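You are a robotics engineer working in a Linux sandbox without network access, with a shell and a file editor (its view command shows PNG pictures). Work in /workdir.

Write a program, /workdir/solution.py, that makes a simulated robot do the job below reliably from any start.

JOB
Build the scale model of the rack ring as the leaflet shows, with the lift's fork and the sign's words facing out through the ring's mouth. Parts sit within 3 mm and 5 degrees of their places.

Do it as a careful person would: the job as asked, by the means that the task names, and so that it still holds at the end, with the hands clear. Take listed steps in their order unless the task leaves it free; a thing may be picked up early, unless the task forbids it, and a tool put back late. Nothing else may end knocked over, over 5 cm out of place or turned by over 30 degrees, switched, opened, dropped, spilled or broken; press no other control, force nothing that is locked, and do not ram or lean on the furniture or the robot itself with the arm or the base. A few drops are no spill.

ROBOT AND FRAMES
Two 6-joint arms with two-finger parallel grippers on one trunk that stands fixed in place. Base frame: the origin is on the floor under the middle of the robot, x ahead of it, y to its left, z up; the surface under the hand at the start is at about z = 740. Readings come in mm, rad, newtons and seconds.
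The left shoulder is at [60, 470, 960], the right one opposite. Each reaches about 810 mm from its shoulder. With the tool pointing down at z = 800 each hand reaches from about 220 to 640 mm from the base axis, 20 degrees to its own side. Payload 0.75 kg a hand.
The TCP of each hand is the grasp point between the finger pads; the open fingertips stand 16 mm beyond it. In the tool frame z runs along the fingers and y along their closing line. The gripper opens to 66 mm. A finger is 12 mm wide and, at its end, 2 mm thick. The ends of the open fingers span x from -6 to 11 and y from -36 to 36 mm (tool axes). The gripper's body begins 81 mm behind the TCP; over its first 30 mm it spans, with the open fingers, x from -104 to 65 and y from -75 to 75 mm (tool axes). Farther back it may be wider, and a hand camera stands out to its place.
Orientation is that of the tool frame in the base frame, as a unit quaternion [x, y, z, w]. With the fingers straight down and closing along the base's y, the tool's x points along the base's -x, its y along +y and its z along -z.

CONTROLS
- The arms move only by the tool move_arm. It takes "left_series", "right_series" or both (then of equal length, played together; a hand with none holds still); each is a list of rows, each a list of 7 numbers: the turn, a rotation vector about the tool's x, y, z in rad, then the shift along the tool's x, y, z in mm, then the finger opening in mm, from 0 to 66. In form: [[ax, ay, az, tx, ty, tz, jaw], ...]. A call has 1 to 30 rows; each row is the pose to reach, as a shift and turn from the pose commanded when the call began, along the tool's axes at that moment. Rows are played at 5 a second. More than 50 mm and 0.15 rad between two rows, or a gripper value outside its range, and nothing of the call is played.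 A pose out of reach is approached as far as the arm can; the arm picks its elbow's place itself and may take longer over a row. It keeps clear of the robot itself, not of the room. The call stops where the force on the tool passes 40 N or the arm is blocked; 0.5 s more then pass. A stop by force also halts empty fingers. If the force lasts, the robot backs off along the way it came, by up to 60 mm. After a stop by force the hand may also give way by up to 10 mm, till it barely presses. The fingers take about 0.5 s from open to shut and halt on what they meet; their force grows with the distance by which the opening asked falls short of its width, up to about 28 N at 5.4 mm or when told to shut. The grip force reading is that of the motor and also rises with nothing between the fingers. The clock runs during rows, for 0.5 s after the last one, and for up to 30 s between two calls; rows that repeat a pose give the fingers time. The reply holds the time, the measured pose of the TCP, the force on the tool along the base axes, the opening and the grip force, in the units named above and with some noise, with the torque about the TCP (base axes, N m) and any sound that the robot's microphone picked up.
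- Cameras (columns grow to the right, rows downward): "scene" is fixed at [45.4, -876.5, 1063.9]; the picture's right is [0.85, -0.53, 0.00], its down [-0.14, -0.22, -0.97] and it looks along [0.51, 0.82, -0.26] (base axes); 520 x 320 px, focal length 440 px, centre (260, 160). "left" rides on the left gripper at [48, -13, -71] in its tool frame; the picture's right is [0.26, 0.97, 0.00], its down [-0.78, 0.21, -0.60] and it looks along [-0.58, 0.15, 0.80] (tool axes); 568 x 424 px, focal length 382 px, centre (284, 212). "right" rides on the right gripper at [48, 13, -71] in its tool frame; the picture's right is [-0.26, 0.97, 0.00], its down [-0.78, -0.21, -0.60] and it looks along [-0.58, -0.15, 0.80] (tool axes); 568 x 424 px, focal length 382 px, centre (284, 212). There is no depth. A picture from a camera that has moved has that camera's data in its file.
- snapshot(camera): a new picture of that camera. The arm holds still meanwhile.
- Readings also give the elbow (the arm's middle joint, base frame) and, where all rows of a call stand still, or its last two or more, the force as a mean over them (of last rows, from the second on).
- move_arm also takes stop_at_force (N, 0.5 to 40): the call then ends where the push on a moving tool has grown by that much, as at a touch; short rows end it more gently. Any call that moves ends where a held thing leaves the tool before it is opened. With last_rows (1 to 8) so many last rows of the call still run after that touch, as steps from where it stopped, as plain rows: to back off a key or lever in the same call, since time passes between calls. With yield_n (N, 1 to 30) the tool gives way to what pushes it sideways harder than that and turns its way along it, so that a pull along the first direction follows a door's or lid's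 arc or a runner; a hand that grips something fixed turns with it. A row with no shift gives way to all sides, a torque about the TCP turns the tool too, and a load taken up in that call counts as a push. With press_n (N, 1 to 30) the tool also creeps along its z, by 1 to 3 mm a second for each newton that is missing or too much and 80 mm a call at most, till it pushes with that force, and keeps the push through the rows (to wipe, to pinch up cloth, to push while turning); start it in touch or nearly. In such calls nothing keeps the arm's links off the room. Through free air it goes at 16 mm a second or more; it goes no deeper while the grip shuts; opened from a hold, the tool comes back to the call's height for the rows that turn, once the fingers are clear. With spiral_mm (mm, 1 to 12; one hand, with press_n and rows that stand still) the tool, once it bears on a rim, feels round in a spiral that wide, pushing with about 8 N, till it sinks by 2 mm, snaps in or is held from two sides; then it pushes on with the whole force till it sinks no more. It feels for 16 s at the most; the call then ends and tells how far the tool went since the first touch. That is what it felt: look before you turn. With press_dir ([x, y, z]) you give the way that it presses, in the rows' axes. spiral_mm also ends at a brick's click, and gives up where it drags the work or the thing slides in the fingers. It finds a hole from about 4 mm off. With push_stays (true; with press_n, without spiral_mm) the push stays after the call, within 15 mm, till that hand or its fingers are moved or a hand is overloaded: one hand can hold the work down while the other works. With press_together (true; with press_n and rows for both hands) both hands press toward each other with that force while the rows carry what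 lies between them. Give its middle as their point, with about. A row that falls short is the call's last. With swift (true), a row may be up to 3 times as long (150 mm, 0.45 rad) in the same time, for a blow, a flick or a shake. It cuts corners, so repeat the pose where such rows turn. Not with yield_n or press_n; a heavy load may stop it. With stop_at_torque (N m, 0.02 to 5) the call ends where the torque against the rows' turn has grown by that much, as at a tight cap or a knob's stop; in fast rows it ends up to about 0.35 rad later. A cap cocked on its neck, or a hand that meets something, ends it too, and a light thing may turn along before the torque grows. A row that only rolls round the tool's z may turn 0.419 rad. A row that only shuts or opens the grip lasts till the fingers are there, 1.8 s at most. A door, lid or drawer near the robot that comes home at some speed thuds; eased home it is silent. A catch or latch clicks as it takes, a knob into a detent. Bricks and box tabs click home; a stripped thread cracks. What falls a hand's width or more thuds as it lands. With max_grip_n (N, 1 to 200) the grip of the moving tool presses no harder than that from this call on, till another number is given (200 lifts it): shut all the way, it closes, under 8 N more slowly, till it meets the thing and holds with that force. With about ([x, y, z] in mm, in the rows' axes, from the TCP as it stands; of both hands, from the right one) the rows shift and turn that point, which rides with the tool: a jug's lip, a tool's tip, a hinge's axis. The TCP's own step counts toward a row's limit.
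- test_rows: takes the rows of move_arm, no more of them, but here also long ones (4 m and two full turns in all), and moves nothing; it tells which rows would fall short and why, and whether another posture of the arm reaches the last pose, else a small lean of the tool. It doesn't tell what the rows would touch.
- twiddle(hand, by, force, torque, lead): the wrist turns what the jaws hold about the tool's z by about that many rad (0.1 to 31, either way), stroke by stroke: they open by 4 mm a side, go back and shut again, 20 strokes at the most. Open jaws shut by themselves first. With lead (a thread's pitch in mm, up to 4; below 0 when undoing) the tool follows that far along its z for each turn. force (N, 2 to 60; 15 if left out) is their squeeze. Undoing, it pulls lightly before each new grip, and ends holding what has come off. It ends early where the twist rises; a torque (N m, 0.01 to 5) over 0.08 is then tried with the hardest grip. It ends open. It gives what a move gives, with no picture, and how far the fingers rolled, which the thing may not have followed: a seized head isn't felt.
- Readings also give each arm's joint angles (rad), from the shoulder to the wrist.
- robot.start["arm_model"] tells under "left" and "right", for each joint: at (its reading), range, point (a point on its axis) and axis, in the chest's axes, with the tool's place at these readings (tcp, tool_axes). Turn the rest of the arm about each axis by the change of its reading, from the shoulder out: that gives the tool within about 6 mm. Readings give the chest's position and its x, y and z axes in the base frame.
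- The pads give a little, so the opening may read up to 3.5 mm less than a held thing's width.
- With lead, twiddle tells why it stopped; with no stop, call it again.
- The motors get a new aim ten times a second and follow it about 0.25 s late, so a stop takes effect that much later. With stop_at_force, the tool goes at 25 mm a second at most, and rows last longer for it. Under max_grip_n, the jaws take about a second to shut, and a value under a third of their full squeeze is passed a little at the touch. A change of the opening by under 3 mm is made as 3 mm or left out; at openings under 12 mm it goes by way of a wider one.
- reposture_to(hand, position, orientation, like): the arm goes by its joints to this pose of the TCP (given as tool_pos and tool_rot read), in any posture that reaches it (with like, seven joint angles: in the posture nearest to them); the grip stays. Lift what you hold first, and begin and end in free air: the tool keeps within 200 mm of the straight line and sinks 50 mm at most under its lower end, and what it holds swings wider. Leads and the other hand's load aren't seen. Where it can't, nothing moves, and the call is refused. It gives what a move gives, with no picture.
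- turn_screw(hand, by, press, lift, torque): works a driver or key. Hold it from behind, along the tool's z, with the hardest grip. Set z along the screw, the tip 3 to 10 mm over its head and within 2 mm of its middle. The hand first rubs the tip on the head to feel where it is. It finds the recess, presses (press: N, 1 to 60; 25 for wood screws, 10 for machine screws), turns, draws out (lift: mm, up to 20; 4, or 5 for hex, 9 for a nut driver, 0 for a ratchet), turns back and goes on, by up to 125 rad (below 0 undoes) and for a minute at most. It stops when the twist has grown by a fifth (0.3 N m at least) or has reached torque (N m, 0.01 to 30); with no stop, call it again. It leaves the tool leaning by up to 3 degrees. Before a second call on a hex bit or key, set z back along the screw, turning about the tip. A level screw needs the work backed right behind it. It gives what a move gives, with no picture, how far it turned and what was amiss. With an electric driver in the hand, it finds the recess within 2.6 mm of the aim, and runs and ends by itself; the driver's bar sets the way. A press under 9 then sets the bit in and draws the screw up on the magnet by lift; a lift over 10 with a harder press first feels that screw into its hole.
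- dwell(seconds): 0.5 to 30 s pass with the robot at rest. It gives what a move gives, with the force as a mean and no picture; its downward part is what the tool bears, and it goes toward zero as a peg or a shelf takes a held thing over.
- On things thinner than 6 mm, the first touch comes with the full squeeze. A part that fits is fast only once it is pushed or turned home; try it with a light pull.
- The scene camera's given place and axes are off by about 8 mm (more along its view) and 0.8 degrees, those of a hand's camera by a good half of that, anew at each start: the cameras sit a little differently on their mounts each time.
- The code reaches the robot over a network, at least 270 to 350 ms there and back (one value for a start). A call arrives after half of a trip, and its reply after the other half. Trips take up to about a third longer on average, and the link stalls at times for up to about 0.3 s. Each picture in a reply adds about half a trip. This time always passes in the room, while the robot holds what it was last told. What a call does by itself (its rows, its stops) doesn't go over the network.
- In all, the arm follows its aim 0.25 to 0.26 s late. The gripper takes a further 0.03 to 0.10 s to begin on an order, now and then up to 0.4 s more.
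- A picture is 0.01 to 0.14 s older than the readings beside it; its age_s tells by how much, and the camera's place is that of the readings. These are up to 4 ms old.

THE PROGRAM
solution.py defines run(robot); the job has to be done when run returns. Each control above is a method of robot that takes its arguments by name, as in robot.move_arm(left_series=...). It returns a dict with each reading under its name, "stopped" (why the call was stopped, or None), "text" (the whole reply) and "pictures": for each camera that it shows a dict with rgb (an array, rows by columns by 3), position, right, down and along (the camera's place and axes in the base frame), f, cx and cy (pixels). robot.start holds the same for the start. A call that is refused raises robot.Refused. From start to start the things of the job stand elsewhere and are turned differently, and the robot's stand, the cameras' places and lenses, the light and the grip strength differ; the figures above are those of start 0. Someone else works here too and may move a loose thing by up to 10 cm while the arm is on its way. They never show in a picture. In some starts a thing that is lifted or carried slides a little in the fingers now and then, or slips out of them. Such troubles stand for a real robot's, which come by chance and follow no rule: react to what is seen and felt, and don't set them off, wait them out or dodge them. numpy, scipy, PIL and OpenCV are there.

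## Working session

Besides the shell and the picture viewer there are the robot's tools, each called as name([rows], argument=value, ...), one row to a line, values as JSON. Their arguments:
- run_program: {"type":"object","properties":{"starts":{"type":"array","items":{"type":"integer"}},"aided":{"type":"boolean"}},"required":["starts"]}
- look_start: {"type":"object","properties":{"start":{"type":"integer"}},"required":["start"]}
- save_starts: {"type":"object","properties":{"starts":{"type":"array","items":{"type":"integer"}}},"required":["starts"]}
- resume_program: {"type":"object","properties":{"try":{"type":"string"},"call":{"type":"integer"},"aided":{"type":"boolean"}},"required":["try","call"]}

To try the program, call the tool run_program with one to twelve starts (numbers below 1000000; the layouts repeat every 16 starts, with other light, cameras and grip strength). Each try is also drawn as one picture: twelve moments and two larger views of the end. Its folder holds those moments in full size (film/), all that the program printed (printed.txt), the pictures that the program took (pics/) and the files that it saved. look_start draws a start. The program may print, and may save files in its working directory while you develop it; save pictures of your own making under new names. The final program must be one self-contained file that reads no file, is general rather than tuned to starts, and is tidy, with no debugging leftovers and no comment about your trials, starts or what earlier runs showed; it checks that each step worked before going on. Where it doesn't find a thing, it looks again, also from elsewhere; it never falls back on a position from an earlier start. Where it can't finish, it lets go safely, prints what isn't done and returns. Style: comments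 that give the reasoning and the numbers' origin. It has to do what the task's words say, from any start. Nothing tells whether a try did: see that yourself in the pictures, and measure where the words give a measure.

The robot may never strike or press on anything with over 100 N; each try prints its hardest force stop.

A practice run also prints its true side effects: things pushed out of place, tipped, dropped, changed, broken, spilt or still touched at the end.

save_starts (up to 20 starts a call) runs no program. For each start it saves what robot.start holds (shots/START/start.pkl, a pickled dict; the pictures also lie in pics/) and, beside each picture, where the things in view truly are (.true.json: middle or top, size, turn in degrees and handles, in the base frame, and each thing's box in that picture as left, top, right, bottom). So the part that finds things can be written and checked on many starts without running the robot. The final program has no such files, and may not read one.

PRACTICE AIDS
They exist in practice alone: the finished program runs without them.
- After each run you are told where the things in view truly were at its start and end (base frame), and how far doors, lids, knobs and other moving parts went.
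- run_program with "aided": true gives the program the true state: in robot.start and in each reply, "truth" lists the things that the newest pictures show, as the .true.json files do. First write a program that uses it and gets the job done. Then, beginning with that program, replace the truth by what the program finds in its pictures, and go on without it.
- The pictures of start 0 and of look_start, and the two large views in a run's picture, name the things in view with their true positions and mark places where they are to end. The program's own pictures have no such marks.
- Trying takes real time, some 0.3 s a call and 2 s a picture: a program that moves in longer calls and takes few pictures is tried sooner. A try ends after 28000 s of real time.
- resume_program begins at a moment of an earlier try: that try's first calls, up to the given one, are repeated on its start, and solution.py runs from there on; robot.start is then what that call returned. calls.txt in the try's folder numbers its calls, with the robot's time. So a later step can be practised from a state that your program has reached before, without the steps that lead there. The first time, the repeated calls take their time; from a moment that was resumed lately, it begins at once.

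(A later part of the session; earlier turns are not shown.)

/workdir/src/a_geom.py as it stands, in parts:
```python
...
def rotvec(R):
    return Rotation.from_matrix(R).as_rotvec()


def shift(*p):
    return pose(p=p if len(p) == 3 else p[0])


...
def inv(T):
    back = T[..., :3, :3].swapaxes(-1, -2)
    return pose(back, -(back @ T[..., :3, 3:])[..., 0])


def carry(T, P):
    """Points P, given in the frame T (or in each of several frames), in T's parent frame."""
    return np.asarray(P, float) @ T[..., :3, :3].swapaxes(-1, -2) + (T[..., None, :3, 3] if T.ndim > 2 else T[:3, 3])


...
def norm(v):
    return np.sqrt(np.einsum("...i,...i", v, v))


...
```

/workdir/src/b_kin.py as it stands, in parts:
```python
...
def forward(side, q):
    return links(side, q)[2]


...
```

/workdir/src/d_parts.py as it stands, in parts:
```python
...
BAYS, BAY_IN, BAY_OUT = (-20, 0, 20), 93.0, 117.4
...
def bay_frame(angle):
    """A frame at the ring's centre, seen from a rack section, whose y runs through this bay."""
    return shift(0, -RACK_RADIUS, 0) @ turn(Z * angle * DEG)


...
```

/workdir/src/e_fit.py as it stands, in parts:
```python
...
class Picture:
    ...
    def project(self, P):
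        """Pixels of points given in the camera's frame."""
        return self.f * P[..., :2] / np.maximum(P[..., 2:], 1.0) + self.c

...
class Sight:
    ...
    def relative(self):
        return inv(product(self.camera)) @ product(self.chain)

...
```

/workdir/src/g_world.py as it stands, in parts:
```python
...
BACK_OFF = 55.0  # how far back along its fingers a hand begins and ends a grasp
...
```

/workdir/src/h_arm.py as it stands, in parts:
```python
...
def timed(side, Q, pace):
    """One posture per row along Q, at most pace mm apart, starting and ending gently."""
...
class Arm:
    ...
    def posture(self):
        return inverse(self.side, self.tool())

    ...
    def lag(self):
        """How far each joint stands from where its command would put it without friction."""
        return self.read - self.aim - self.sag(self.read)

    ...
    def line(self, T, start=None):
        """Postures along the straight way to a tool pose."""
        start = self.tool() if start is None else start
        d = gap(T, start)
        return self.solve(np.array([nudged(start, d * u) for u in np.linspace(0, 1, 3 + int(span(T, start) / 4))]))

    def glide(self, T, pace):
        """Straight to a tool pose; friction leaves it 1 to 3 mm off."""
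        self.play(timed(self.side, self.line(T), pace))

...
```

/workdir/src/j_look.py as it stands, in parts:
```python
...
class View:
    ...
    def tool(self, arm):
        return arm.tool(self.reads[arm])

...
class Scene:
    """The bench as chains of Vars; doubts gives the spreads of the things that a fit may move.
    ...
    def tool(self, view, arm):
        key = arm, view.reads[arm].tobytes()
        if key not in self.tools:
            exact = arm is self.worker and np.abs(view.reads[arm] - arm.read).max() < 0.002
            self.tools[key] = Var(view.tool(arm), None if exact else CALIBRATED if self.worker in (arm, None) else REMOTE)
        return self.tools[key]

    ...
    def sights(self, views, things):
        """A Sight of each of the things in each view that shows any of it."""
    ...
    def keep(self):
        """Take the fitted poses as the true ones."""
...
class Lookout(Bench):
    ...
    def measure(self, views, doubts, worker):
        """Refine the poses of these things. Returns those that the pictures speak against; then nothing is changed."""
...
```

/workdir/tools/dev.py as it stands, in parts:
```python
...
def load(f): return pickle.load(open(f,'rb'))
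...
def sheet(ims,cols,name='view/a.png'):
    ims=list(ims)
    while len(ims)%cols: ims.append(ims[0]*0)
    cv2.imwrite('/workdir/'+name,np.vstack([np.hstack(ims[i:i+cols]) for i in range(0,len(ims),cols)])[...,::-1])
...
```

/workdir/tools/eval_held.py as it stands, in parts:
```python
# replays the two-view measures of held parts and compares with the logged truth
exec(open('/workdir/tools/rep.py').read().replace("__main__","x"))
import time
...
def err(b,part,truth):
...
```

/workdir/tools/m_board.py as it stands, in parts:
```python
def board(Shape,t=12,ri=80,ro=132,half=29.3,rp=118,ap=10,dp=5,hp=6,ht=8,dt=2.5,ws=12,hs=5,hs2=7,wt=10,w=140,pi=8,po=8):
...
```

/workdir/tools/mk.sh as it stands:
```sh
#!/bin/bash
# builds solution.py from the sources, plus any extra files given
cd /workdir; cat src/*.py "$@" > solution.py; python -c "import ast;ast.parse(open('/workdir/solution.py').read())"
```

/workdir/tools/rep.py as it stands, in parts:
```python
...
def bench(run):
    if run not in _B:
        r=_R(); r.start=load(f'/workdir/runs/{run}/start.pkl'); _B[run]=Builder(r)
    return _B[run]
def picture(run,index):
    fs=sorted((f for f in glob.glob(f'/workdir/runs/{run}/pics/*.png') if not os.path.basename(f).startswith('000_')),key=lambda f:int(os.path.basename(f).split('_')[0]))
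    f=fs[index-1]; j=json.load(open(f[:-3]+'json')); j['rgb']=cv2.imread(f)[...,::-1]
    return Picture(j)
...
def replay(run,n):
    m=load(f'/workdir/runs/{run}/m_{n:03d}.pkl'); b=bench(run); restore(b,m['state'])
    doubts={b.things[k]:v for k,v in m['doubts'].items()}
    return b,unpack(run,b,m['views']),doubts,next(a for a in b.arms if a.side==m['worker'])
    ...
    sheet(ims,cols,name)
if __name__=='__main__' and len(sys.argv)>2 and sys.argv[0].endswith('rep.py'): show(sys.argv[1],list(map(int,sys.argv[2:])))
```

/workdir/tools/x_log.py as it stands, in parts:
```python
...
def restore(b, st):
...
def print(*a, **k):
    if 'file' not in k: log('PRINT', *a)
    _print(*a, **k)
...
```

View /workdir/view/a.png

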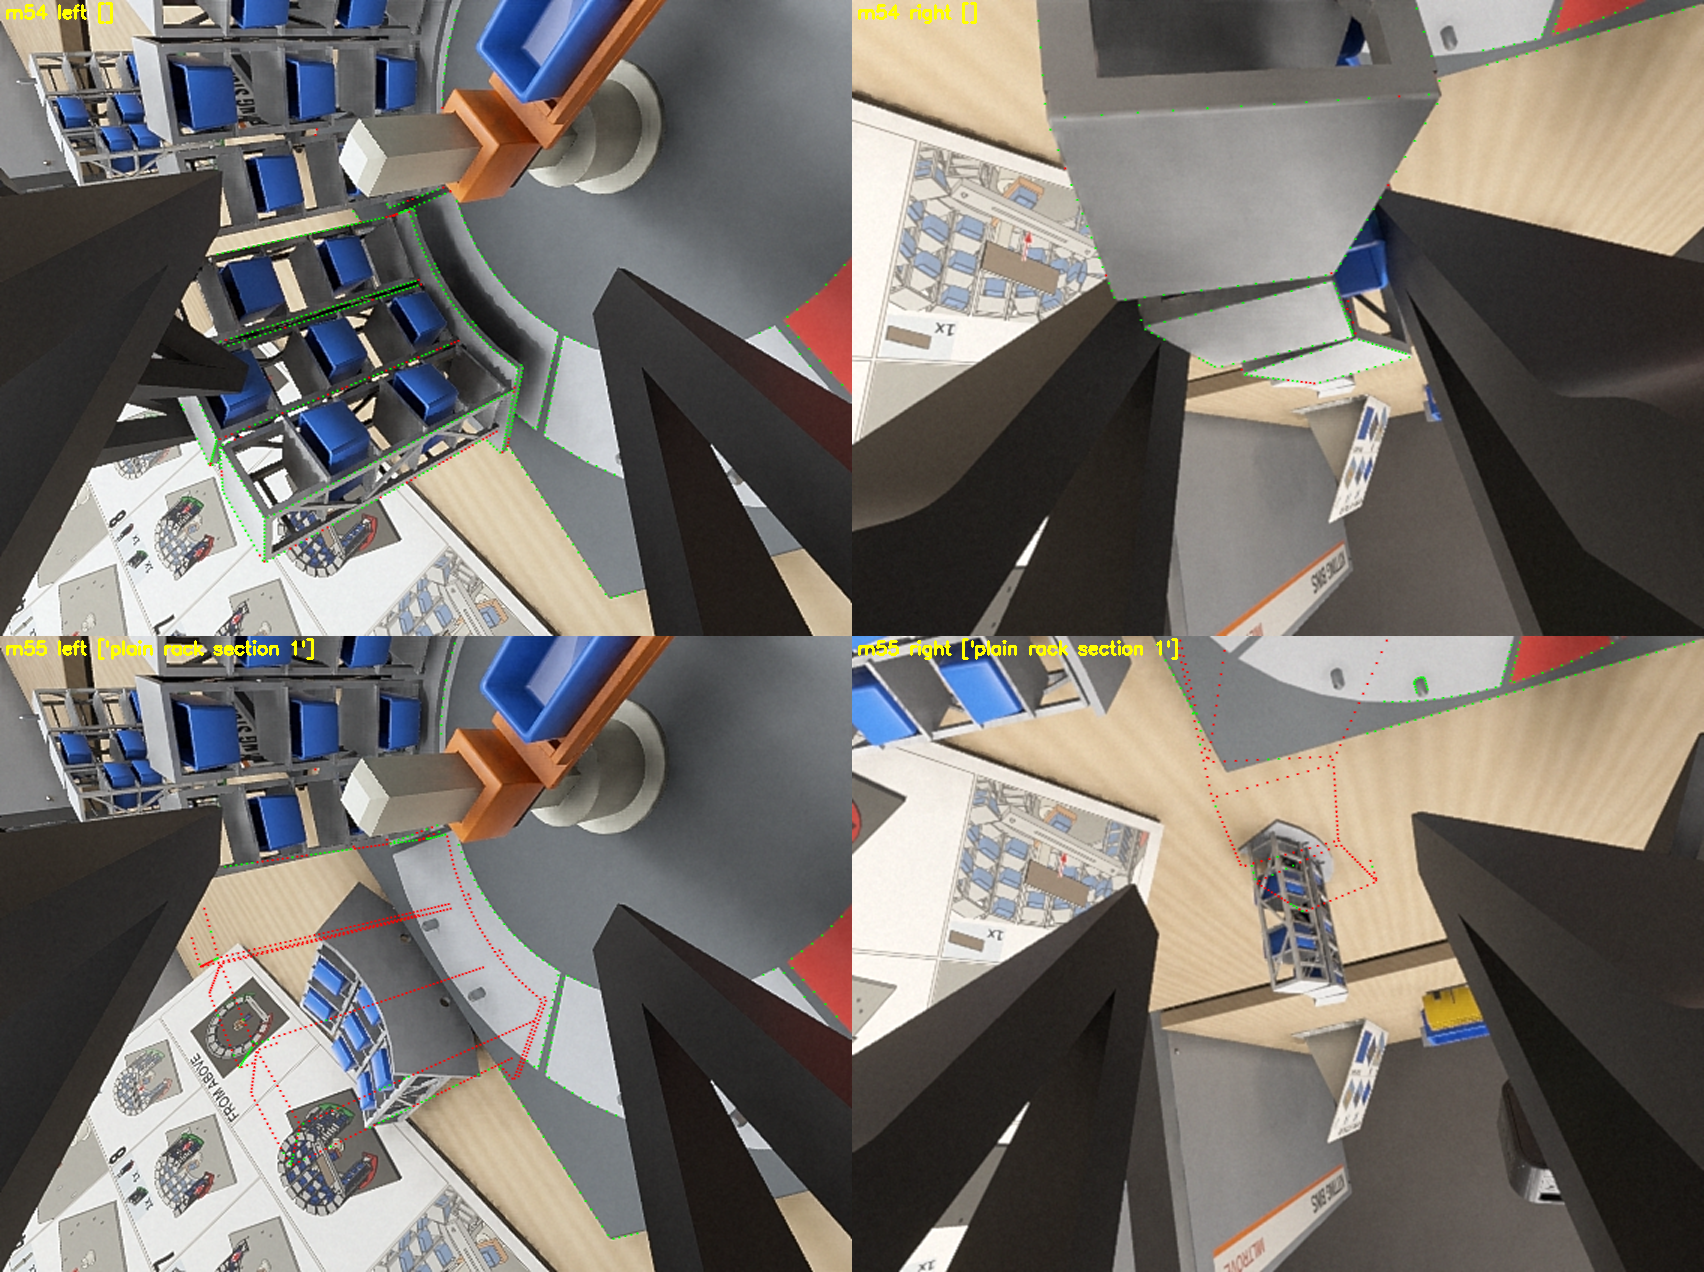

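```bash
cd /workdir; export OMP_NUM_THREADS=1 OPENBLAS_NUM_THREADS=1; cat > /tmp/t44.py <<'EOF'
exec(open('/workdir/tools/eval_held.py').read().split("rows=[]")[0])
run=sys.argv[1]
for n in map(int,sys.argv[2:]):
    m=load(f'/workdir/runs/{run}/m_{n:03d}.pkl'); b,views,doubts,w=replay(run,n); b.measure(views,doubts,w)
    print(n,'err',err(b,w.load,m['truth']) if w.load else None,'q',w.read,'board',b.board.T[:3,3],[(t['name'][:12],t['centre'],t['tilt']) for t in m['truth'] if 'board' in t['name'] or 'rack' in t['name']])
EOF
python /tmp/t44.py 033_start28 52 53 54; sed -n 505,514p runs/033_start28/calls.txt | cut -c1-200
cat > tools/x_release.py <<'EOF'

def run(robot):
    side, other = "right", "left"
    def shot(tag):
        r = robot.snapshot(camera=other)
        print(tag, r[side + "_tool_pos"], r[side + "_contact_force"], r[side + "_width"], [(t["centre"], t["tilt"]) for t in r["truth"] if "rack" in t["name"]])
    shot("held")
    for jaw in (31, 34.4, 43.4):
        robot.move_arm(**{side + "_series": [[0, 0, 0, 0, 0, 0, jaw]] * 2}); shot(jaw)
    for k in range(4):
        robot.move_arm(**{side + "_series": [[0, 0, 0, 0, 0, -7, 43.4]]}); shot(k)
EOF
tools/mk.sh tools/x_release.py
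```

```text
52 err [ 0.41 -0.37 -0.01  0.57] q [ 0.42  0.99  0.63  0.56  1.25 -1.23] board [ 484.57 -103.93  739.2 ] [('model board', [481.0, -101.0, 750.0], 0), ('red footed r', [482.0, 314.0, 800.0], 0), ('rack section', [521.0, -193.0, 806.0], 0), ('rack section', [605.0, -116.0, 849.0], 0), ('rack section', [640.0, 167.0, 794.0], 0), ('green footed', [704.0, -437.0, 800.0], 0)]
53 err [0.23 0.72 0.15 0.89] q [ 0.44  0.91  0.9   0.6   1.09 -1.32] board [ 484.13 -103.94  739.42] [('model board', [481.0, -101.0, 750.0], 0), ('red footed r', [482.0, 314.0, 800.0], 0), ('rack section', [521.0, -193.0, 806.0], 0), ('rack section', [580.0, -112.0, 817.0], 0), ('rack section', [640.0, 167.0, 794.0], 0), ('green footed', [704.0, -437.0, 800.0], 0)]
54 err [-0.21  0.54 -0.04  0.63] q [ 0.44  0.89  0.89  0.6   1.09 -1.31] board [ 484.16 -103.84  739.36] [('model board', [481.0, -101.0, 750.0], 0), ('red footed r', [482.0, 314.0, 800.0], 0), ('rack section', [521.0, -193.0, 806.0], 0), ('rack section', [584.0, -111.0, 826.0], 1), ('rack section', [640.0, 167.0, 794.0], 0), ('green footed', [704.0, -437.0, 800.0], 0)]
505 859.7 s move_arm
506 860.8 s move_arm
507 861.9 s move_arm
508 863.0 s move_arm
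509 864.1 s move_arm
510 865.2 s move_arm
511 867.5 s move_arm
512 869.4 s move_arm
513 870.8 s dwell
514 871.2 s snapshot
```

resume_program(try="033_start28", call=510, aided=true)

```text
start 28: the program crashed; ended at 866 s after 1 calls; force stops 0; side effects: ring section2 is still touched; picture: runs/034_start28/film.png
truly, at the start (base frame, mm): model board middle [481.0, -101.0, 750.0], turned -96.0 degrees; red footed rack section middle [482.0, 314.0, 800.0], turned 138.0 degrees; rack section middle [379.0, 168.0, 794.0], turned -67.0 degrees; rack section middle [496.0, 162.0, 794.0], turned -88.0 degrees; rack section middle [640.0, 167.0, 794.0], turned 93.0 degrees; green footed rack section middle [704.0, -437.0, 800.0], turned -106.0 degrees; model pedestal middle [352.0, -317.0, 753.0], turned 64.0 degrees; model lift mast middle [557.0, -330.0, 788.0], turned -90.0 degrees; model lift fork middle [565.0, -447.0, 749.0], turned -160.0 degrees; model bin middle [429.0, -346.0, 748.0], turned 125.0 degrees; model tie beam middle [558.0, -539.0, 744.0], turned -9.0 degrees; model sign middle [619.0, -330.0, 760.0], turned -90.0 degrees
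truly, at the end (base frame, mm): model board middle [481.0, -101.0, 750.0], turned -96.0 degrees; red footed rack section middle [482.0, 314.0, 800.0], turned 138.0 degrees; rack section middle [521.0, -193.0, 806.0], turned -156.0 degrees; rack section middle [580.0, -113.0, 807.0], turned -96.0 degrees; rack section middle [640.0, 167.0, 794.0], turned 93.0 degrees; green footed rack section middle [704.0, -437.0, 800.0], turned -106.0 degrees; model pedestal middle [481.0, -101.0, 765.0], turned 174.0 degrees; model lift mast middle [480.0, -100.0, 807.0], turned -96.0 degrees; model lift fork middle [458.0, -98.0, 809.0], turned -96.0 degrees; model bin middle [444.0, -97.0, 809.0], turned -96.0 degrees; model tie beam middle [558.0, -539.0, 744.0], turned -9.0 degrees; model sign middle [619.0, -330.0, 760.0], turned -90.0 degrees; leaflet middle [857.0, -101.0, 873.0], turned -69.0 degrees
Traceback (most recent call last):
  File "solution.py", line 2323, in run
    shot("held")
    ~~~~^^^^^^^^
  File "solution.py", line 2322, in shot
    print(tag, r[side + "_tool_pos"], r[side + "_contact_force"], r[side + "_width"], [(t["centre"], t["tilt"]) for t in r["truth"] if "rack" in t["name"]])
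               ~^^^^^^^^^^^^^^^^^^^^
KeyError: 'right_tool_pos'
```

```bash
cd /workdir; cat > tools/x_release.py <<'EOF'

def run(robot):
    side, other = "right", "left"
    def shot(tag, m):
        r = robot.snapshot(camera=other)
        print(tag, m[side + "_tool_pos"], m[side + "_contact_force"], m[side + "_width"], [(t["centre"], t["tilt"]) for t in r["truth"] if "rack" in t["name"] and abs(t["centre"][1] + 113) < 50])
    shot("held", robot.dwell(seconds=0.5))
    for jaw in (31, 34.4, 43.4):
        shot(jaw, robot.move_arm(**{side + "_series": [[0, 0, 0, 0, 0, 0, jaw]] * 2}))
    for k in range(4):
        shot(k, robot.move_arm(**{side + "_series": [[0, 0, 0, 0, 0, -7, 43.4]]}))
EOF
tools/mk.sh tools/x_release.py
```

```text
(no output)
```

resume_program(try="033_start28", call=510, aided=true)

```text
start 28: the program ran to its end; ended at 881 s after 16 calls; force stops 0; side effects: none; picture: runs/035_start28/film.png
truly, at the start (base frame, mm): model board middle [481.0, -101.0, 750.0], turned -96.0 degrees; red footed rack section middle [482.0, 314.0, 800.0], turned 138.0 degrees; rack section middle [379.0, 168.0, 794.0], turned -67.0 degrees; rack section middle [496.0, 162.0, 794.0], turned -88.0 degrees; rack section middle [640.0, 167.0, 794.0], turned 93.0 degrees; green footed rack section middle [704.0, -437.0, 800.0], turned -106.0 degrees; model pedestal middle [352.0, -317.0, 753.0], turned 64.0 degrees; model lift mast middle [557.0, -330.0, 788.0], turned -90.0 degrees; model lift fork middle [565.0, -447.0, 749.0], turned -160.0 degrees; model bin middle [429.0, -346.0, 748.0], turned 125.0 degrees; model tie beam middle [558.0, -539.0, 744.0], turned -9.0 degrees; model sign middle [619.0, -330.0, 760.0],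 turned -90.0 degrees
truly, at the end (base frame, mm): model board middle [481.0, -101.0, 750.0], turned -96.0 degrees; red footed rack section middle [482.0, 314.0, 800.0], turned 138.0 degrees; rack section middle [521.0, -193.0, 806.0], turned -156.0 degrees; rack section middle [580.0, -112.0, 806.0], turned -96.0 degrees; rack section middle [640.0, 167.0, 794.0], turned 93.0 degrees; green footed rack section middle [704.0, -437.0, 800.0], turned -106.0 degrees; model pedestal middle [481.0, -101.0, 765.0], turned 174.0 degrees; model lift mast middle [480.0, -100.0, 807.0], turned -96.0 degrees; model lift fork middle [458.0, -98.0, 809.0], turned -96.0 degrees; model bin middle [444.0, -97.0, 809.0], turned -96.0 degrees; model tie beam middle [558.0, -539.0, 744.0], turned -9.0 degrees; model sign middle [619.0, -330.0, 760.0], turned -90.0 degrees; leaflet middle [857.0, -101.0, 873.0], turned -69.0 degrees
held [575.1, -113.7, 854.9] [4.3, 2.0, 1.8] 30.1 [([580.0, -113.0, 807.0], 1)]
31 [575.1, -114.1, 854.2] [2.2, 1.4, -0.7] 31.1 [([580.0, -112.0, 806.0], 0)]
34.4 [574.5, -115.0, 853.5] [-2.2, -1.7, -0.8] 34.1 [([580.0, -112.0, 806.0], 0)]
43.4 [575.7, -114.5, 853.4] [2.1, 2.0, 0.3] 43.1 [([580.0, -112.0, 806.0], 0)]
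0 [572.4, -117.8, 848.9] [8.7, 5.6, -2.1] 43.1 [([580.0, -112.0, 806.0], 0)]
1 [572.9, -121.4, 855.9] [9.2, 4.9, -1.3] 43.1 [([580.0, -112.0, 806.0], 0)]
2 [572.1, -125.7, 861.6] [8.8, 5.4, -2.2] 43.1 [([580.0, -112.0, 806.0], 0)]
3 [571.9, -129.4, 868.2] [8.3, 4.8, -1.1] 43.1 [([580.0, -112.0, 806.0], 0)]
```

```bash
cd /workdir; export OMP_NUM_THREADS=1 OPENBLAS_NUM_THREADS=1; cat > /tmp/t45.py <<'EOF'
exec(open('/workdir/tools/rep.py').read().replace("__main__","x"))
run='033_start28'; S=load(f'/workdir/runs/{run}/sent.pkl'); b,views,doubts,w=replay(run,54)
e=[s for s in S if s[0]==511 and s[1]=='right'][0]; w.aim,w.read,w.bias=e[3],e[4],e[5]; w.jaw=43.4; part=w.load; w.load=None
class Fake:
    def move_arm(self,**k):
        s=list(k.values())[0]; print(repr(np.round(s,4).tolist())); raise SystemExit
w.robot=Fake(); print('lag',w.lag()*1000,'bias',w.bias*1000)
Q=timed(w.side,w.line(w.tool()@shift(-BACK_OFF*Z)),12); print((Q-w.posture())*1000)
w.glide(w.tool()@shift(-BACK_OFF*Z),12)
EOF
python /tmp/t45.py
```

```text
lag [-0.13 -0.53  0.93  1.54 -0.29 -0.22] bias [-0.37 -0.09  4.78 -2.82 -0.26 -0.31]
[[  -9.2   -22.79   18.09   -0.25    9.2    -4.56]
 [ -20.92  -50.48   38.56   -1.01   21.89   -9.47]
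 [ -32.79  -77.06   56.52   -2.23   35.77  -13.5 ]
 [ -44.83 -102.58   72.11   -3.81   50.79  -16.73]
 [ -54.48 -122.11   82.89   -5.28   63.45  -18.79]]
[[0.0024, -0.0012, -0.0009, 0.3879, -0.9399, -14.912, 43.4], [0.0028, 0.0022, -0.002, 1.5537, -1.065, -26.7945, 43.4], [0.0027, 0.0032, -0.0015, 2.2077, -1.0913, -38.6787, 43.4], [0.0027, 0.0041, -0.0009, 2.8541, -1.1222, -50.5647, 43.4], [0.0026, 0.0049, -0.0004, 3.3632, -1.144, -59.9977, 43.4]]
```

```bash
cd /workdir; cat > tools/x_release.py <<'EOF'

def run(robot):
    side, other = "right", "left"
    def shot(tag, m):
        r = robot.snapshot(camera=other)
        print(tag, m[side + "_tool_pos"], m[side + "_contact_force"], m[side + "_width"], [(t["centre"], t["tilt"]) for t in r["truth"] if "rack" in t["name"] and abs(t["centre"][1] + 113) < 50])
    shot("open", robot.dwell(seconds=0.5))
    shot(0, robot.move_arm(right_series=[[0.0024, -0.0012, -0.0009, 0.3879, -0.9399, -14.912, 43.4]]))
    for k in range(3):
        shot(k, robot.move_arm(**{side + "_series": [[0, 0.002, 0, 0.9, 0, -12, 43.4]]}))
EOF
tools/mk.sh tools/x_release.py
```

```text
(no output)
```

resume_program(try="033_start28", call=511, aided=true)

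```text
start 28: the program ran to its end; ended at 876 s after 10 calls; force stops 0; side effects: none; picture: runs/036_start28/film.png
truly, at the start (base frame, mm): model board middle [481.0, -101.0, 750.0], turned -96.0 degrees; red footed rack section middle [482.0, 314.0, 800.0], turned 138.0 degrees; rack section middle [379.0, 168.0, 794.0], turned -67.0 degrees; rack section middle [496.0, 162.0, 794.0], turned -88.0 degrees; rack section middle [640.0, 167.0, 794.0], turned 93.0 degrees; green footed rack section middle [704.0, -437.0, 800.0], turned -106.0 degrees; model pedestal middle [352.0, -317.0, 753.0], turned 64.0 degrees; model lift mast middle [557.0, -330.0, 788.0], turned -90.0 degrees; model lift fork middle [565.0, -447.0, 749.0], turned -160.0 degrees; model bin middle [429.0, -346.0, 748.0], turned 125.0 degrees; model tie beam middle [558.0, -539.0, 744.0], turned -9.0 degrees; model sign middle [619.0, -330.0, 760.0], turned -90.0 degrees
truly, at the end (base frame, mm): model board middle [481.0, -101.0, 750.0], turned -96.0 degrees; red footed rack section middle [482.0, 314.0, 800.0], turned 138.0 degrees; rack section middle [521.0, -193.0, 806.0], turned -156.0 degrees; rack section middle [587.0, -122.0, 814.0], turned -79.0 degrees; rack section middle [640.0, 167.0, 794.0], turned 93.0 degrees; green footed rack section middle [704.0, -437.0, 800.0], turned -106.0 degrees; model pedestal middle [481.0, -101.0, 765.0], turned 174.0 degrees; model lift mast middle [480.0, -100.0, 807.0], turned -96.0 degrees; model lift fork middle [458.0, -98.0, 809.0], turned -96.0 degrees; model bin middle [444.0, -97.0, 809.0], turned -96.0 degrees; model tie beam middle [558.0, -539.0, 744.0], turned -9.0 degrees; model sign middle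 [619.0, -330.0, 760.0], turned -90.0 degrees; leaflet middle [857.0, -101.0, 873.0], turned -69.0 degrees
open [575.2, -113.7, 855.1] [1.1, 0.6, -1.1] 43.3 [([583.0, -113.0, 808.0], 2)]
0 [573.9, -117.9, 859.4] [9.6, 5.0, -2.4] 43.3 [([583.0, -115.0, 812.0], 3)]
0 [573.6, -127.1, 871.1] [8.6, 4.4, -1.5] 43.5 [([594.0, -125.0, 815.0], 12)]
1 [573.3, -135.0, 880.8] [9.8, 4.3, -1.3] 43.5 [([587.0, -122.0, 814.0], 14)]
2 [572.4, -141.8, 890.6] [9.6, 4.7, -1.0] 43.3 [([587.0, -122.0, 814.0], 14)]
```

```bash
cd /workdir; ls runs/036_start28/pics runs/035_start28/pics | grep png | tr '\n' ' '; python - <<'EOF'
import cv2,glob,numpy as np
fs=sorted(glob.glob('runs/036_start28/pics/0*_left.png'))[-5:-2]+sorted(glob.glob('runs/035_start28/pics/0*_left.png'))[-8:-4:3]
print(fs)
ims=[cv2.resize(cv2.imread(f)[210:380,70:240],None,fx=3,fy=3,interpolation=cv2.INTER_CUBIC) for f in fs]
ims=[np.clip((i/255.)**0.6*255,0,255).astype('uint8') for i in ims]+[ims[0]*0]
cv2.imwrite('view/a.png',np.vstack([np.hstack(ims[:3]),np.hstack(ims[3:])]))
EOF
```

```text
566_left.png 568_left.png 570_left.png 572_left.png 574_left.png 576_left.png 578_left.png 580_left.png 567_left.png 569_left.png 571_left.png 573_left.png 575_left.png []Traceback (most recent call last):
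  File "<stdin>", line 5, in <module>
IndexError: list index out of range
```

View /workdir/view/a.png

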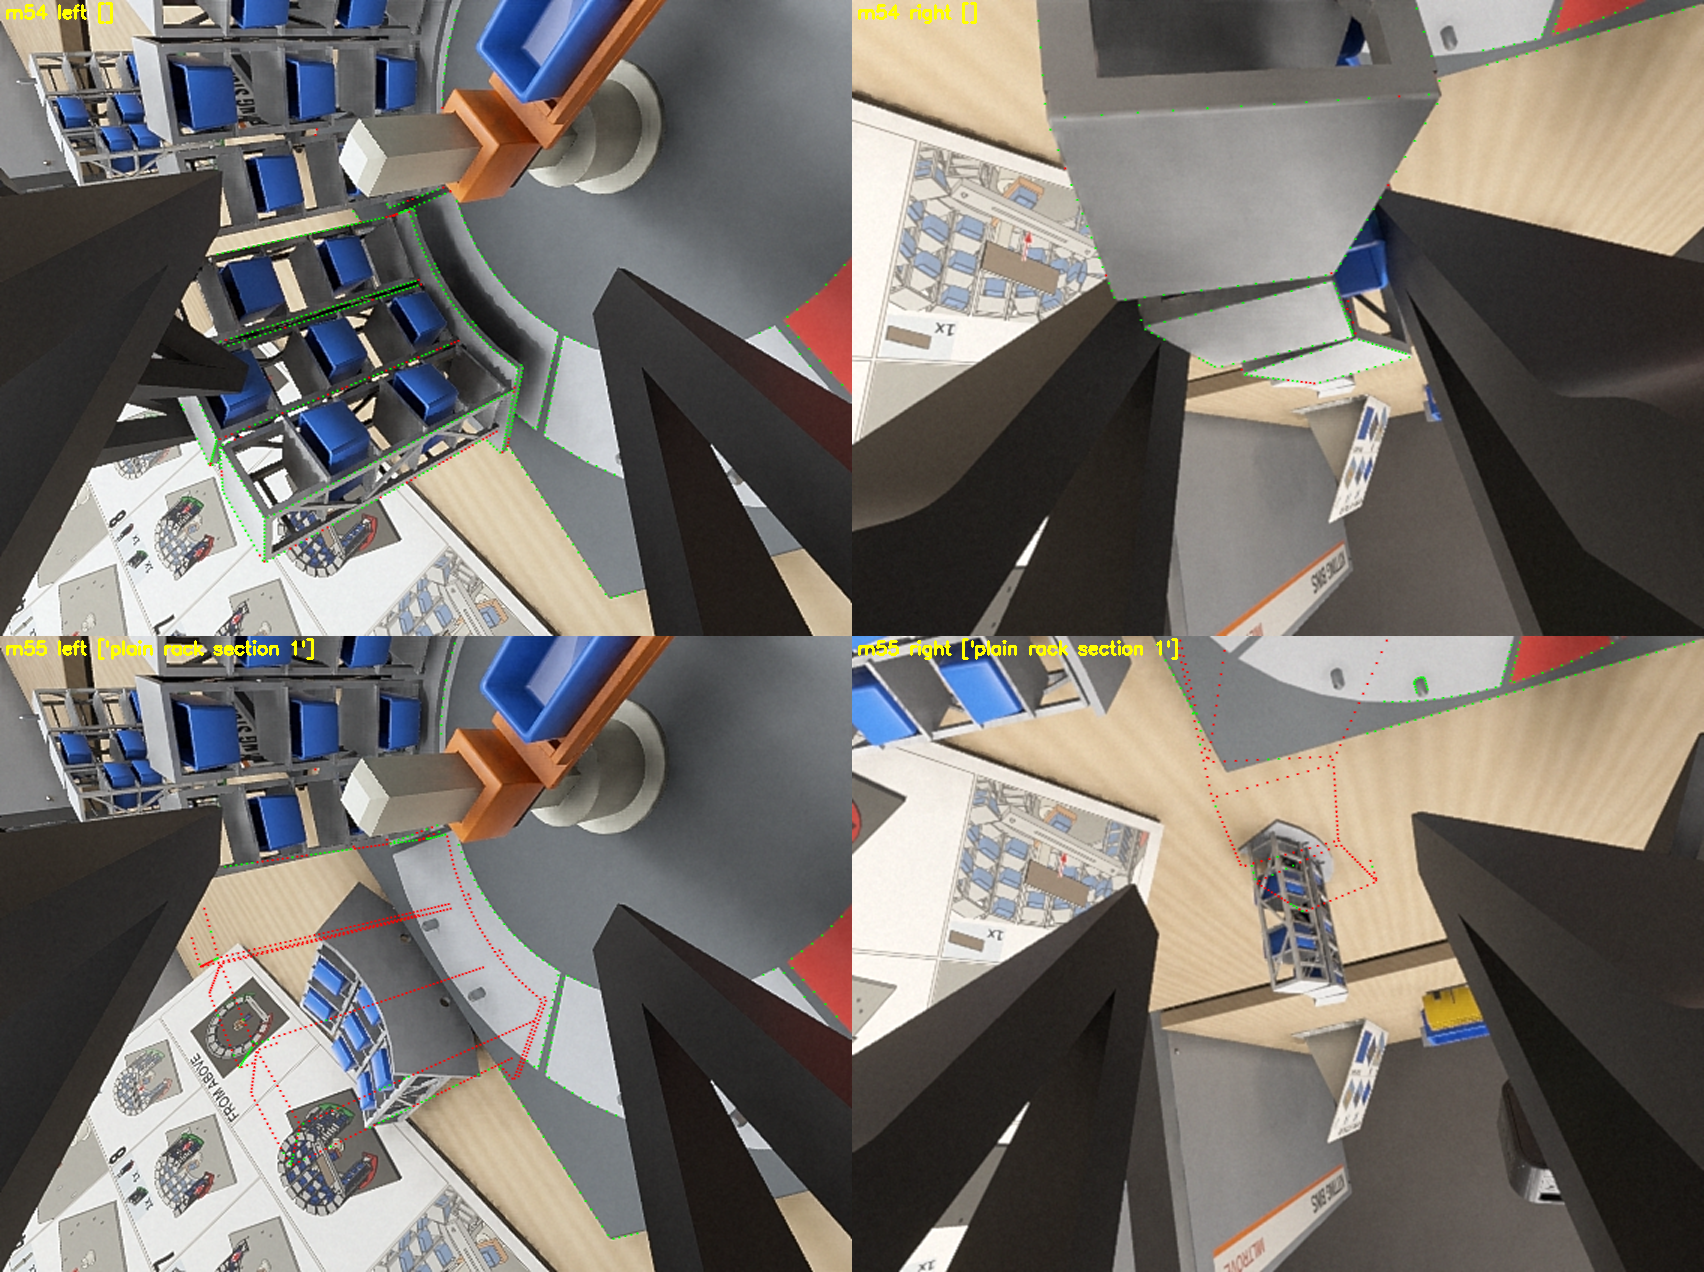

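```bash
cd /workdir; python - <<'EOF'
import cv2,glob,numpy as np
fs=sorted(glob.glob('runs/036_start28/pics/*_left.png'))[:3]+sorted(glob.glob('runs/035_start28/pics/*_left.png'))[:4:3]
ims=[cv2.resize(cv2.imread(f)[215:355,70:210],None,fx=3,fy=3,interpolation=cv2.INTER_CUBIC) for f in fs]
ims=[np.clip((i/255.)**0.6*255,0,255).astype('uint8') for i in ims]+[ims[0]*0]
cv2.imwrite('view/b.png',np.vstack([np.hstack(ims[:3]),np.hstack(ims[3:])]))
EOF
```

```text
(no output)
```

View /workdir/view/b.png

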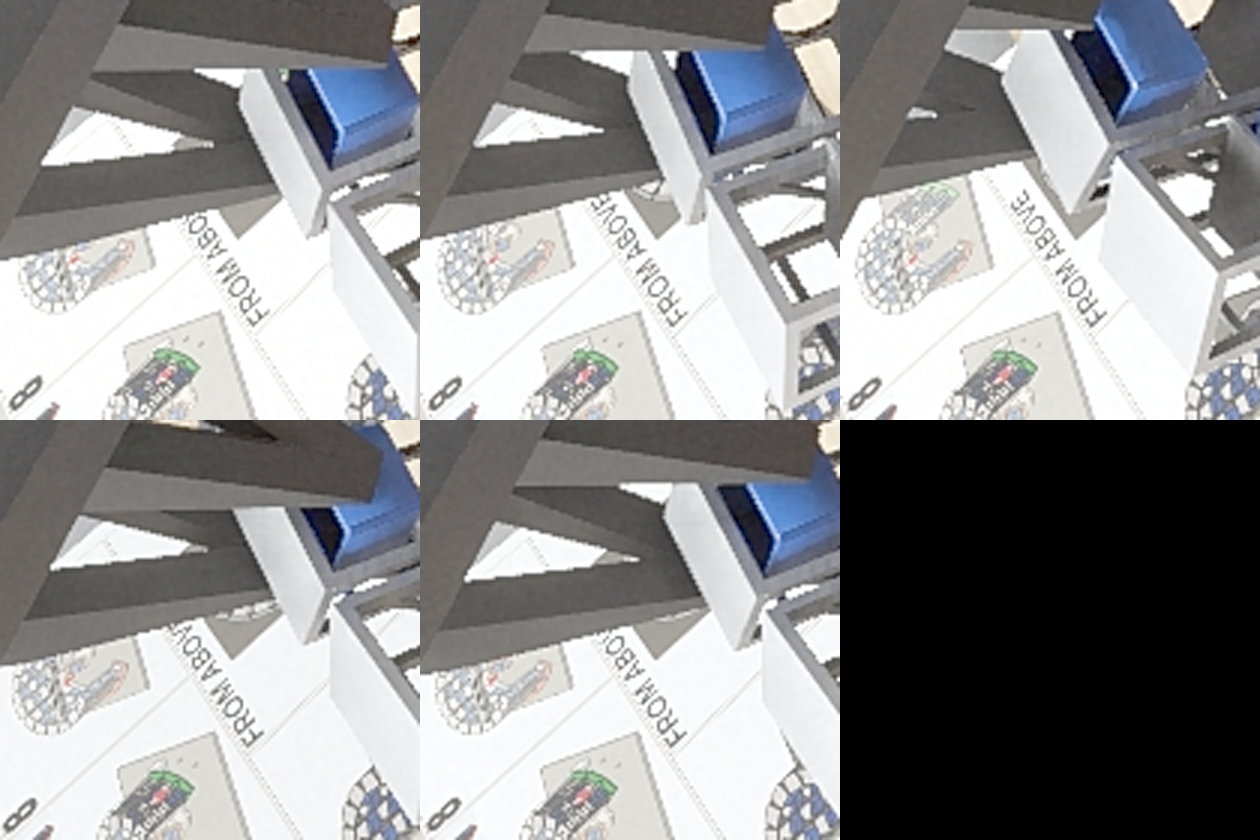

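```bash
cd /workdir; export OMP_NUM_THREADS=1 OPENBLAS_NUM_THREADS=1; python - <<'EOF'
exec(open('/workdir/tools/rep.py').read().replace("__main__","x"))
run='033_start28'; S=load(f'/workdir/runs/{run}/sent.pkl')
a,c=[[s for s in S if s[0]==n and s[1]=='right'][0][3] for n in (510,511)]
M=inv(forward('right',a))@forward('right',c); print(np.round([*rotvec(M[:3,:3]),*M[:3,3]],4).tolist())
b,views,doubts,w=replay(run,54); b.measure(views,doubts,w)
print('tips in rack frame',carry(inv(w.hold),[[-1.17,15,14.85],[8.84,15,14.85],[-1.17,-15,14.85],[8.84,-15,14.85]]))
open('/tmp/row.txt','w').write(str(np.round([*rotvec(M[:3,:3]),*M[:3,3]],4).tolist()))
EOF
cat > tools/x_release.py <<EOF

def run(robot):
    side, other = "right", "left"
    def shot(tag, m):
        r = robot.snapshot(camera=other)
        print(tag, m[side + "_tool_pos"], m[side + "_contact_force"], m[side + "_width"], m[side + "_finger_force"], [(t["centre"], t["tilt"]) for t in r["truth"] if "rack" in t["name"] and abs(t["centre"][1] + 113) < 50])
    shot("reset", robot.move_arm(right_series=[$(cat /tmp/row.txt) + [0]] * 2))
    for jaw in (31, 34.4, 38, 43.4):
        shot(jaw, robot.move_arm(**{side + "_series": [[0, 0, 0, 0, 0, 0, jaw]] * 2}))
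EOF
tools/mk.sh tools/x_release.py
```

```text
[0.0029, -0.0073, -0.0057, -5.6671, -0.7391, -2.5285]
tips in rack frame [[ -6.08 -14.5   97.1 ]
 [  1.85 -14.6   90.99]
 [ -6.18  15.5   96.46]
 [  1.75  15.4   90.35]]
```

resume_program(try="033_start28", call=510, aided=true)

```text
start 28: the program ran to its end; ended at 875 s after 10 calls; force stops 0; side effects: ring section2 is still touched; picture: runs/037_start28/film.png
truly, at the start (base frame, mm): model board middle [481.0, -101.0, 750.0], turned -96.0 degrees; red footed rack section middle [482.0, 314.0, 800.0], turned 138.0 degrees; rack section middle [379.0, 168.0, 794.0], turned -67.0 degrees; rack section middle [496.0, 162.0, 794.0], turned -88.0 degrees; rack section middle [640.0, 167.0, 794.0], turned 93.0 degrees; green footed rack section middle [704.0, -437.0, 800.0], turned -106.0 degrees; model pedestal middle [352.0, -317.0, 753.0], turned 64.0 degrees; model lift mast middle [557.0, -330.0, 788.0], turned -90.0 degrees; model lift fork middle [565.0, -447.0, 749.0], turned -160.0 degrees; model bin middle [429.0, -346.0, 748.0], turned 125.0 degrees; model tie beam middle [558.0, -539.0, 744.0], turned -9.0 degrees; model sign middle [619.0, -330.0, 760.0], turned -90.0 degrees
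truly, at the end (base frame, mm): model board middle [481.0, -101.0, 750.0], turned -96.0 degrees; red footed rack section middle [482.0, 314.0, 800.0], turned 138.0 degrees; rack section middle [521.0, -193.0, 806.0], turned -156.0 degrees; rack section middle [583.0, -113.0, 808.0], turned -96.0 degrees; rack section middle [640.0, 167.0, 794.0], turned 93.0 degrees; green footed rack section middle [704.0, -437.0, 800.0], turned -106.0 degrees; model pedestal middle [481.0, -101.0, 765.0], turned 174.0 degrees; model lift mast middle [480.0, -100.0, 807.0], turned -96.0 degrees; model lift fork middle [458.0, -98.0, 809.0], turned -96.0 degrees; model bin middle [444.0, -97.0, 809.0], turned -96.0 degrees; model tie beam middle [558.0, -539.0, 744.0], turned -9.0 degrees; model sign middle [619.0, -330.0, 760.0], turned -90.0 degrees; leaflet middle [857.0, -101.0, 873.0], turned -69.0 degrees
reset [575.1, -113.7, 854.9] [1.5, 0.2, 0.1] 30.1 20.6 [([580.0, -113.0, 807.0], 1)]
31 [575.1, -113.6, 855.1] [1.1, 0.7, -1.3] 31.2 0.2 [([580.0, -113.0, 807.0], 1)]
34.4 [575.1, -113.6, 855.3] [0.8, 1.9, -1.4] 34.1 0.1 [([581.0, -113.0, 807.0], 0)]
38 [575.1, -113.6, 855.4] [0.4, 0.1, -0.4] 38.1 0.1 [([582.0, -113.0, 808.0], 1)]
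43.4 [575.0, -113.5, 855.6] [1.5, 0.4, -0.2] 43.1 0.1 [([583.0, -113.0, 808.0], 3)]
```

```bash
cd /workdir; export OMP_NUM_THREADS=1 OPENBLAS_NUM_THREADS=1; cat > /tmp/t46.py <<'EOF'
# rectified views of a rack's back
exec(open('/workdir/tools/rep.py').read().replace("__main__","x"))
c=[]
for f in sorted(glob.glob('/workdir/runs/033_*/m_*.pkl')):
    m=load(f); run=f.split('/')[-2]; st=m['state']; b=bench(run); restore(b,st); arms={a.side:a for a in b.arms}
    for k,(side,idx,reads,w) in enumerate(m['views']):
        cam=arms[side].tool(reads[side])@arms[side].mount
        for name in m['doubts']:
            t=b.things[name]
            if 'rack' in name and t.T is not None and (len(m['views'])>1) and arms[side].load is not t:
                for a in BAYS:
                    F=t.T@bay_frame(a)@shift(0,BAY_OUT,90); e=carry(inv(F),cam[:3,3]); p=carry(inv(cam),F[:3,3])
                    if p[2]>0 and abs(p[0]/p[2])<0.6 and abs(p[1]/p[2])<0.42: c.append((e[1]/norm(e)**2,run,int(f[-7:-4]),k,name,a,st['arms'][m['worker']]['load']==name))
c.sort(reverse=True); ims=[]; seen=set()
for s,run,n,k,name,a,held in c:
    if (run,name,held) in seen: continue
    seen.add((run,name,held)); b,views,doubts,w=replay(run,n); got=[]; keep=Scene.keep
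    def spy(self): got.append(self); keep(self)
    Scene.keep=spy; am=b.measure(views,doubts,w); Scene.keep=keep
    if am: continue
    s_=[x for x in got[-1].sights([views[k]],[b.things[name]])]
    if not s_: continue
    M=s_[0].relative()@bay_frame(a); xs,zs=np.meshgrid(np.arange(22,-22,-0.125),np.arange(114,62,-0.125))
    uv=views[k].picture.project(carry(M,np.c_[xs.ravel(),np.full(xs.size,BAY_OUT),zs.ravel()])).reshape(*xs.shape,2).astype(np.float32)
    im=cv2.remap(views[k].picture.rgb,uv,None,cv2.INTER_CUBIC); im=((im/255.)**0.65*255).astype('uint8')
    for z in range(70,111,5): cv2.line(im,(0,(114-z)*8),(12,(114-z)*8),(255,0,0),1); cv2.putText(im,str(z),(13,(114-z)*8+4),0,0.35,(255,0,0),1)
    cv2.putText(im,f'{run[4:]} m{n} {a} held={held}',(40,12),0,0.45,(255,255,0),1); ims.append(im)
    if len(ims)==8: break
sheet(ims,4)
EOF
python /tmp/t46.py
```

```text
(no output)
```

View /workdir/view/a.png

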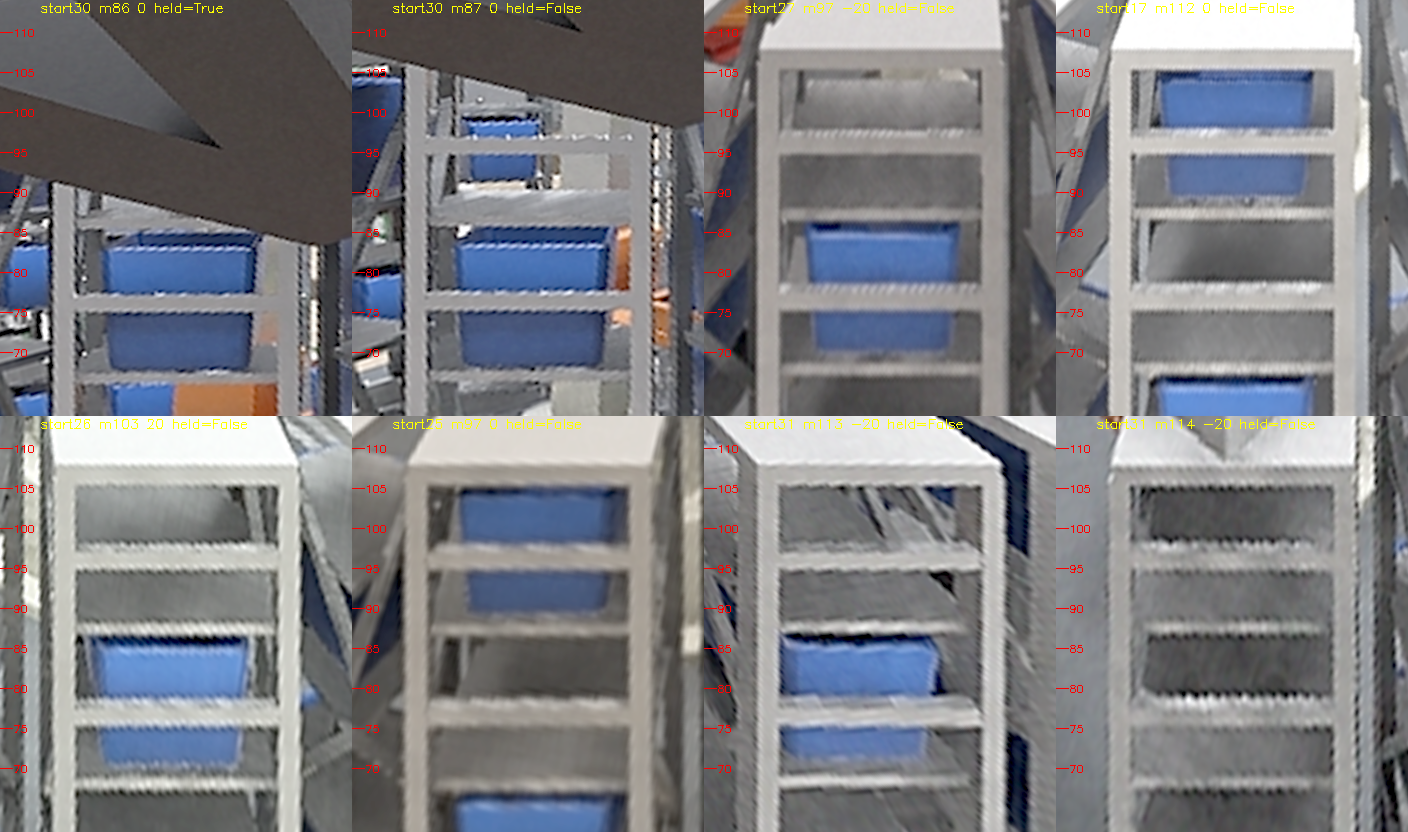

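```bash
cd /workdir; cat > tools/x_release.py <<EOF

def run(robot):
    side, other = "right", "left"
    def shot(tag, m):
        r = robot.snapshot(camera=other)
        print(tag, m[side + "_tool_pos"], m[side + "_contact_force"], m[side + "_width"], [(t["centre"], t["tilt"]) for t in r["truth"] if "rack" in t["name"] and abs(t["centre"][1] + 113) < 50])
    R = Rotation.from_quat(robot.start["right_tool_rot"]).as_matrix()
    def go(by, jaw):
        shot((by, jaw), robot.move_arm(right_series=[[0, 0, 0, *(R.T @ by), jaw]] * 2))
    go([0, 0, 0], 33)
    for k in range(4):
        go([0, 0, -3], 33)
    go([0, 0, 0], 38)
    go([0, 0, 0], 43.4)
EOF
tools/mk.sh tools/x_release.py
```

```text
(no output)
```

resume_program(try="033_start28", call=511, aided=true)

```text
start 28: the program ran to its end; ended at 881 s after 14 calls; force stops 0; side effects: none; picture: runs/038_start28/film.png
truly, at the start (base frame, mm): model board middle [481.0, -101.0, 750.0], turned -96.0 degrees; red footed rack section middle [482.0, 314.0, 800.0], turned 138.0 degrees; rack section middle [379.0, 168.0, 794.0], turned -67.0 degrees; rack section middle [496.0, 162.0, 794.0], turned -88.0 degrees; rack section middle [640.0, 167.0, 794.0], turned 93.0 degrees; green footed rack section middle [704.0, -437.0, 800.0], turned -106.0 degrees; model pedestal middle [352.0, -317.0, 753.0], turned 64.0 degrees; model lift mast middle [557.0, -330.0, 788.0], turned -90.0 degrees; model lift fork middle [565.0, -447.0, 749.0], turned -160.0 degrees; model bin middle [429.0, -346.0, 748.0], turned 125.0 degrees; model tie beam middle [558.0, -539.0, 744.0], turned -9.0 degrees; model sign middle [619.0, -330.0, 760.0], turned -90.0 degrees
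truly, at the end (base frame, mm): model board middle [481.0, -101.0, 750.0], turned -96.0 degrees; red footed rack section middle [482.0, 314.0, 800.0], turned 138.0 degrees; rack section middle [521.0, -193.0, 806.0], turned -156.0 degrees; rack section middle [580.0, -112.0, 806.0], turned -96.0 degrees; rack section middle [640.0, 167.0, 794.0], turned 93.0 degrees; green footed rack section middle [704.0, -437.0, 800.0], turned -106.0 degrees; model pedestal middle [481.0, -101.0, 765.0], turned 174.0 degrees; model lift mast middle [480.0, -100.0, 807.0], turned -96.0 degrees; model lift fork middle [458.0, -98.0, 809.0], turned -96.0 degrees; model bin middle [444.0, -97.0, 809.0], turned -96.0 degrees; model tie beam middle [558.0, -539.0, 744.0], turned -9.0 degrees; model sign middle [619.0, -330.0, 760.0], turned -90.0 degrees; leaflet middle [857.0, -101.0, 873.0], turned -69.0 degrees
([0, 0, 0], 33) [575.2, -113.7, 855.1] [1.1, 0.6, -1.1] 33.3 [([581.0, -112.0, 807.0], 0)]
([0, 0, -3], 33) [575.9, -113.5, 855.1] [2.4, 1.3, -0.3] 33.3 [([581.0, -112.0, 807.0], 0)]
([0, 0, -3], 33) [576.4, -113.3, 855.2] [-1.3, 0.4, 0.3] 33.3 [([582.0, -112.0, 807.0], 0)]
([0, 0, -3], 33) [577.6, -112.8, 855.7] [-0.3, 1.6, 0.7] 33.3 [([582.0, -112.0, 808.0], 1)]
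([0, 0, -3], 33) [578.2, -112.6, 855.5] [1.3, 1.2, 1.6] 33.3 [([582.0, -112.0, 808.0], 1)]
([0, 0, 0], 38) [577.8, -112.6, 854.5] [1.9, 0.7, 1.1] 38.3 [([584.0, -112.0, 807.0], 3)]
([0, 0, 0], 43.4) [577.1, -111.9, 853.5] [2.3, 1.4, 0.7] 43.3 [([580.0, -112.0, 806.0], 0)]
```

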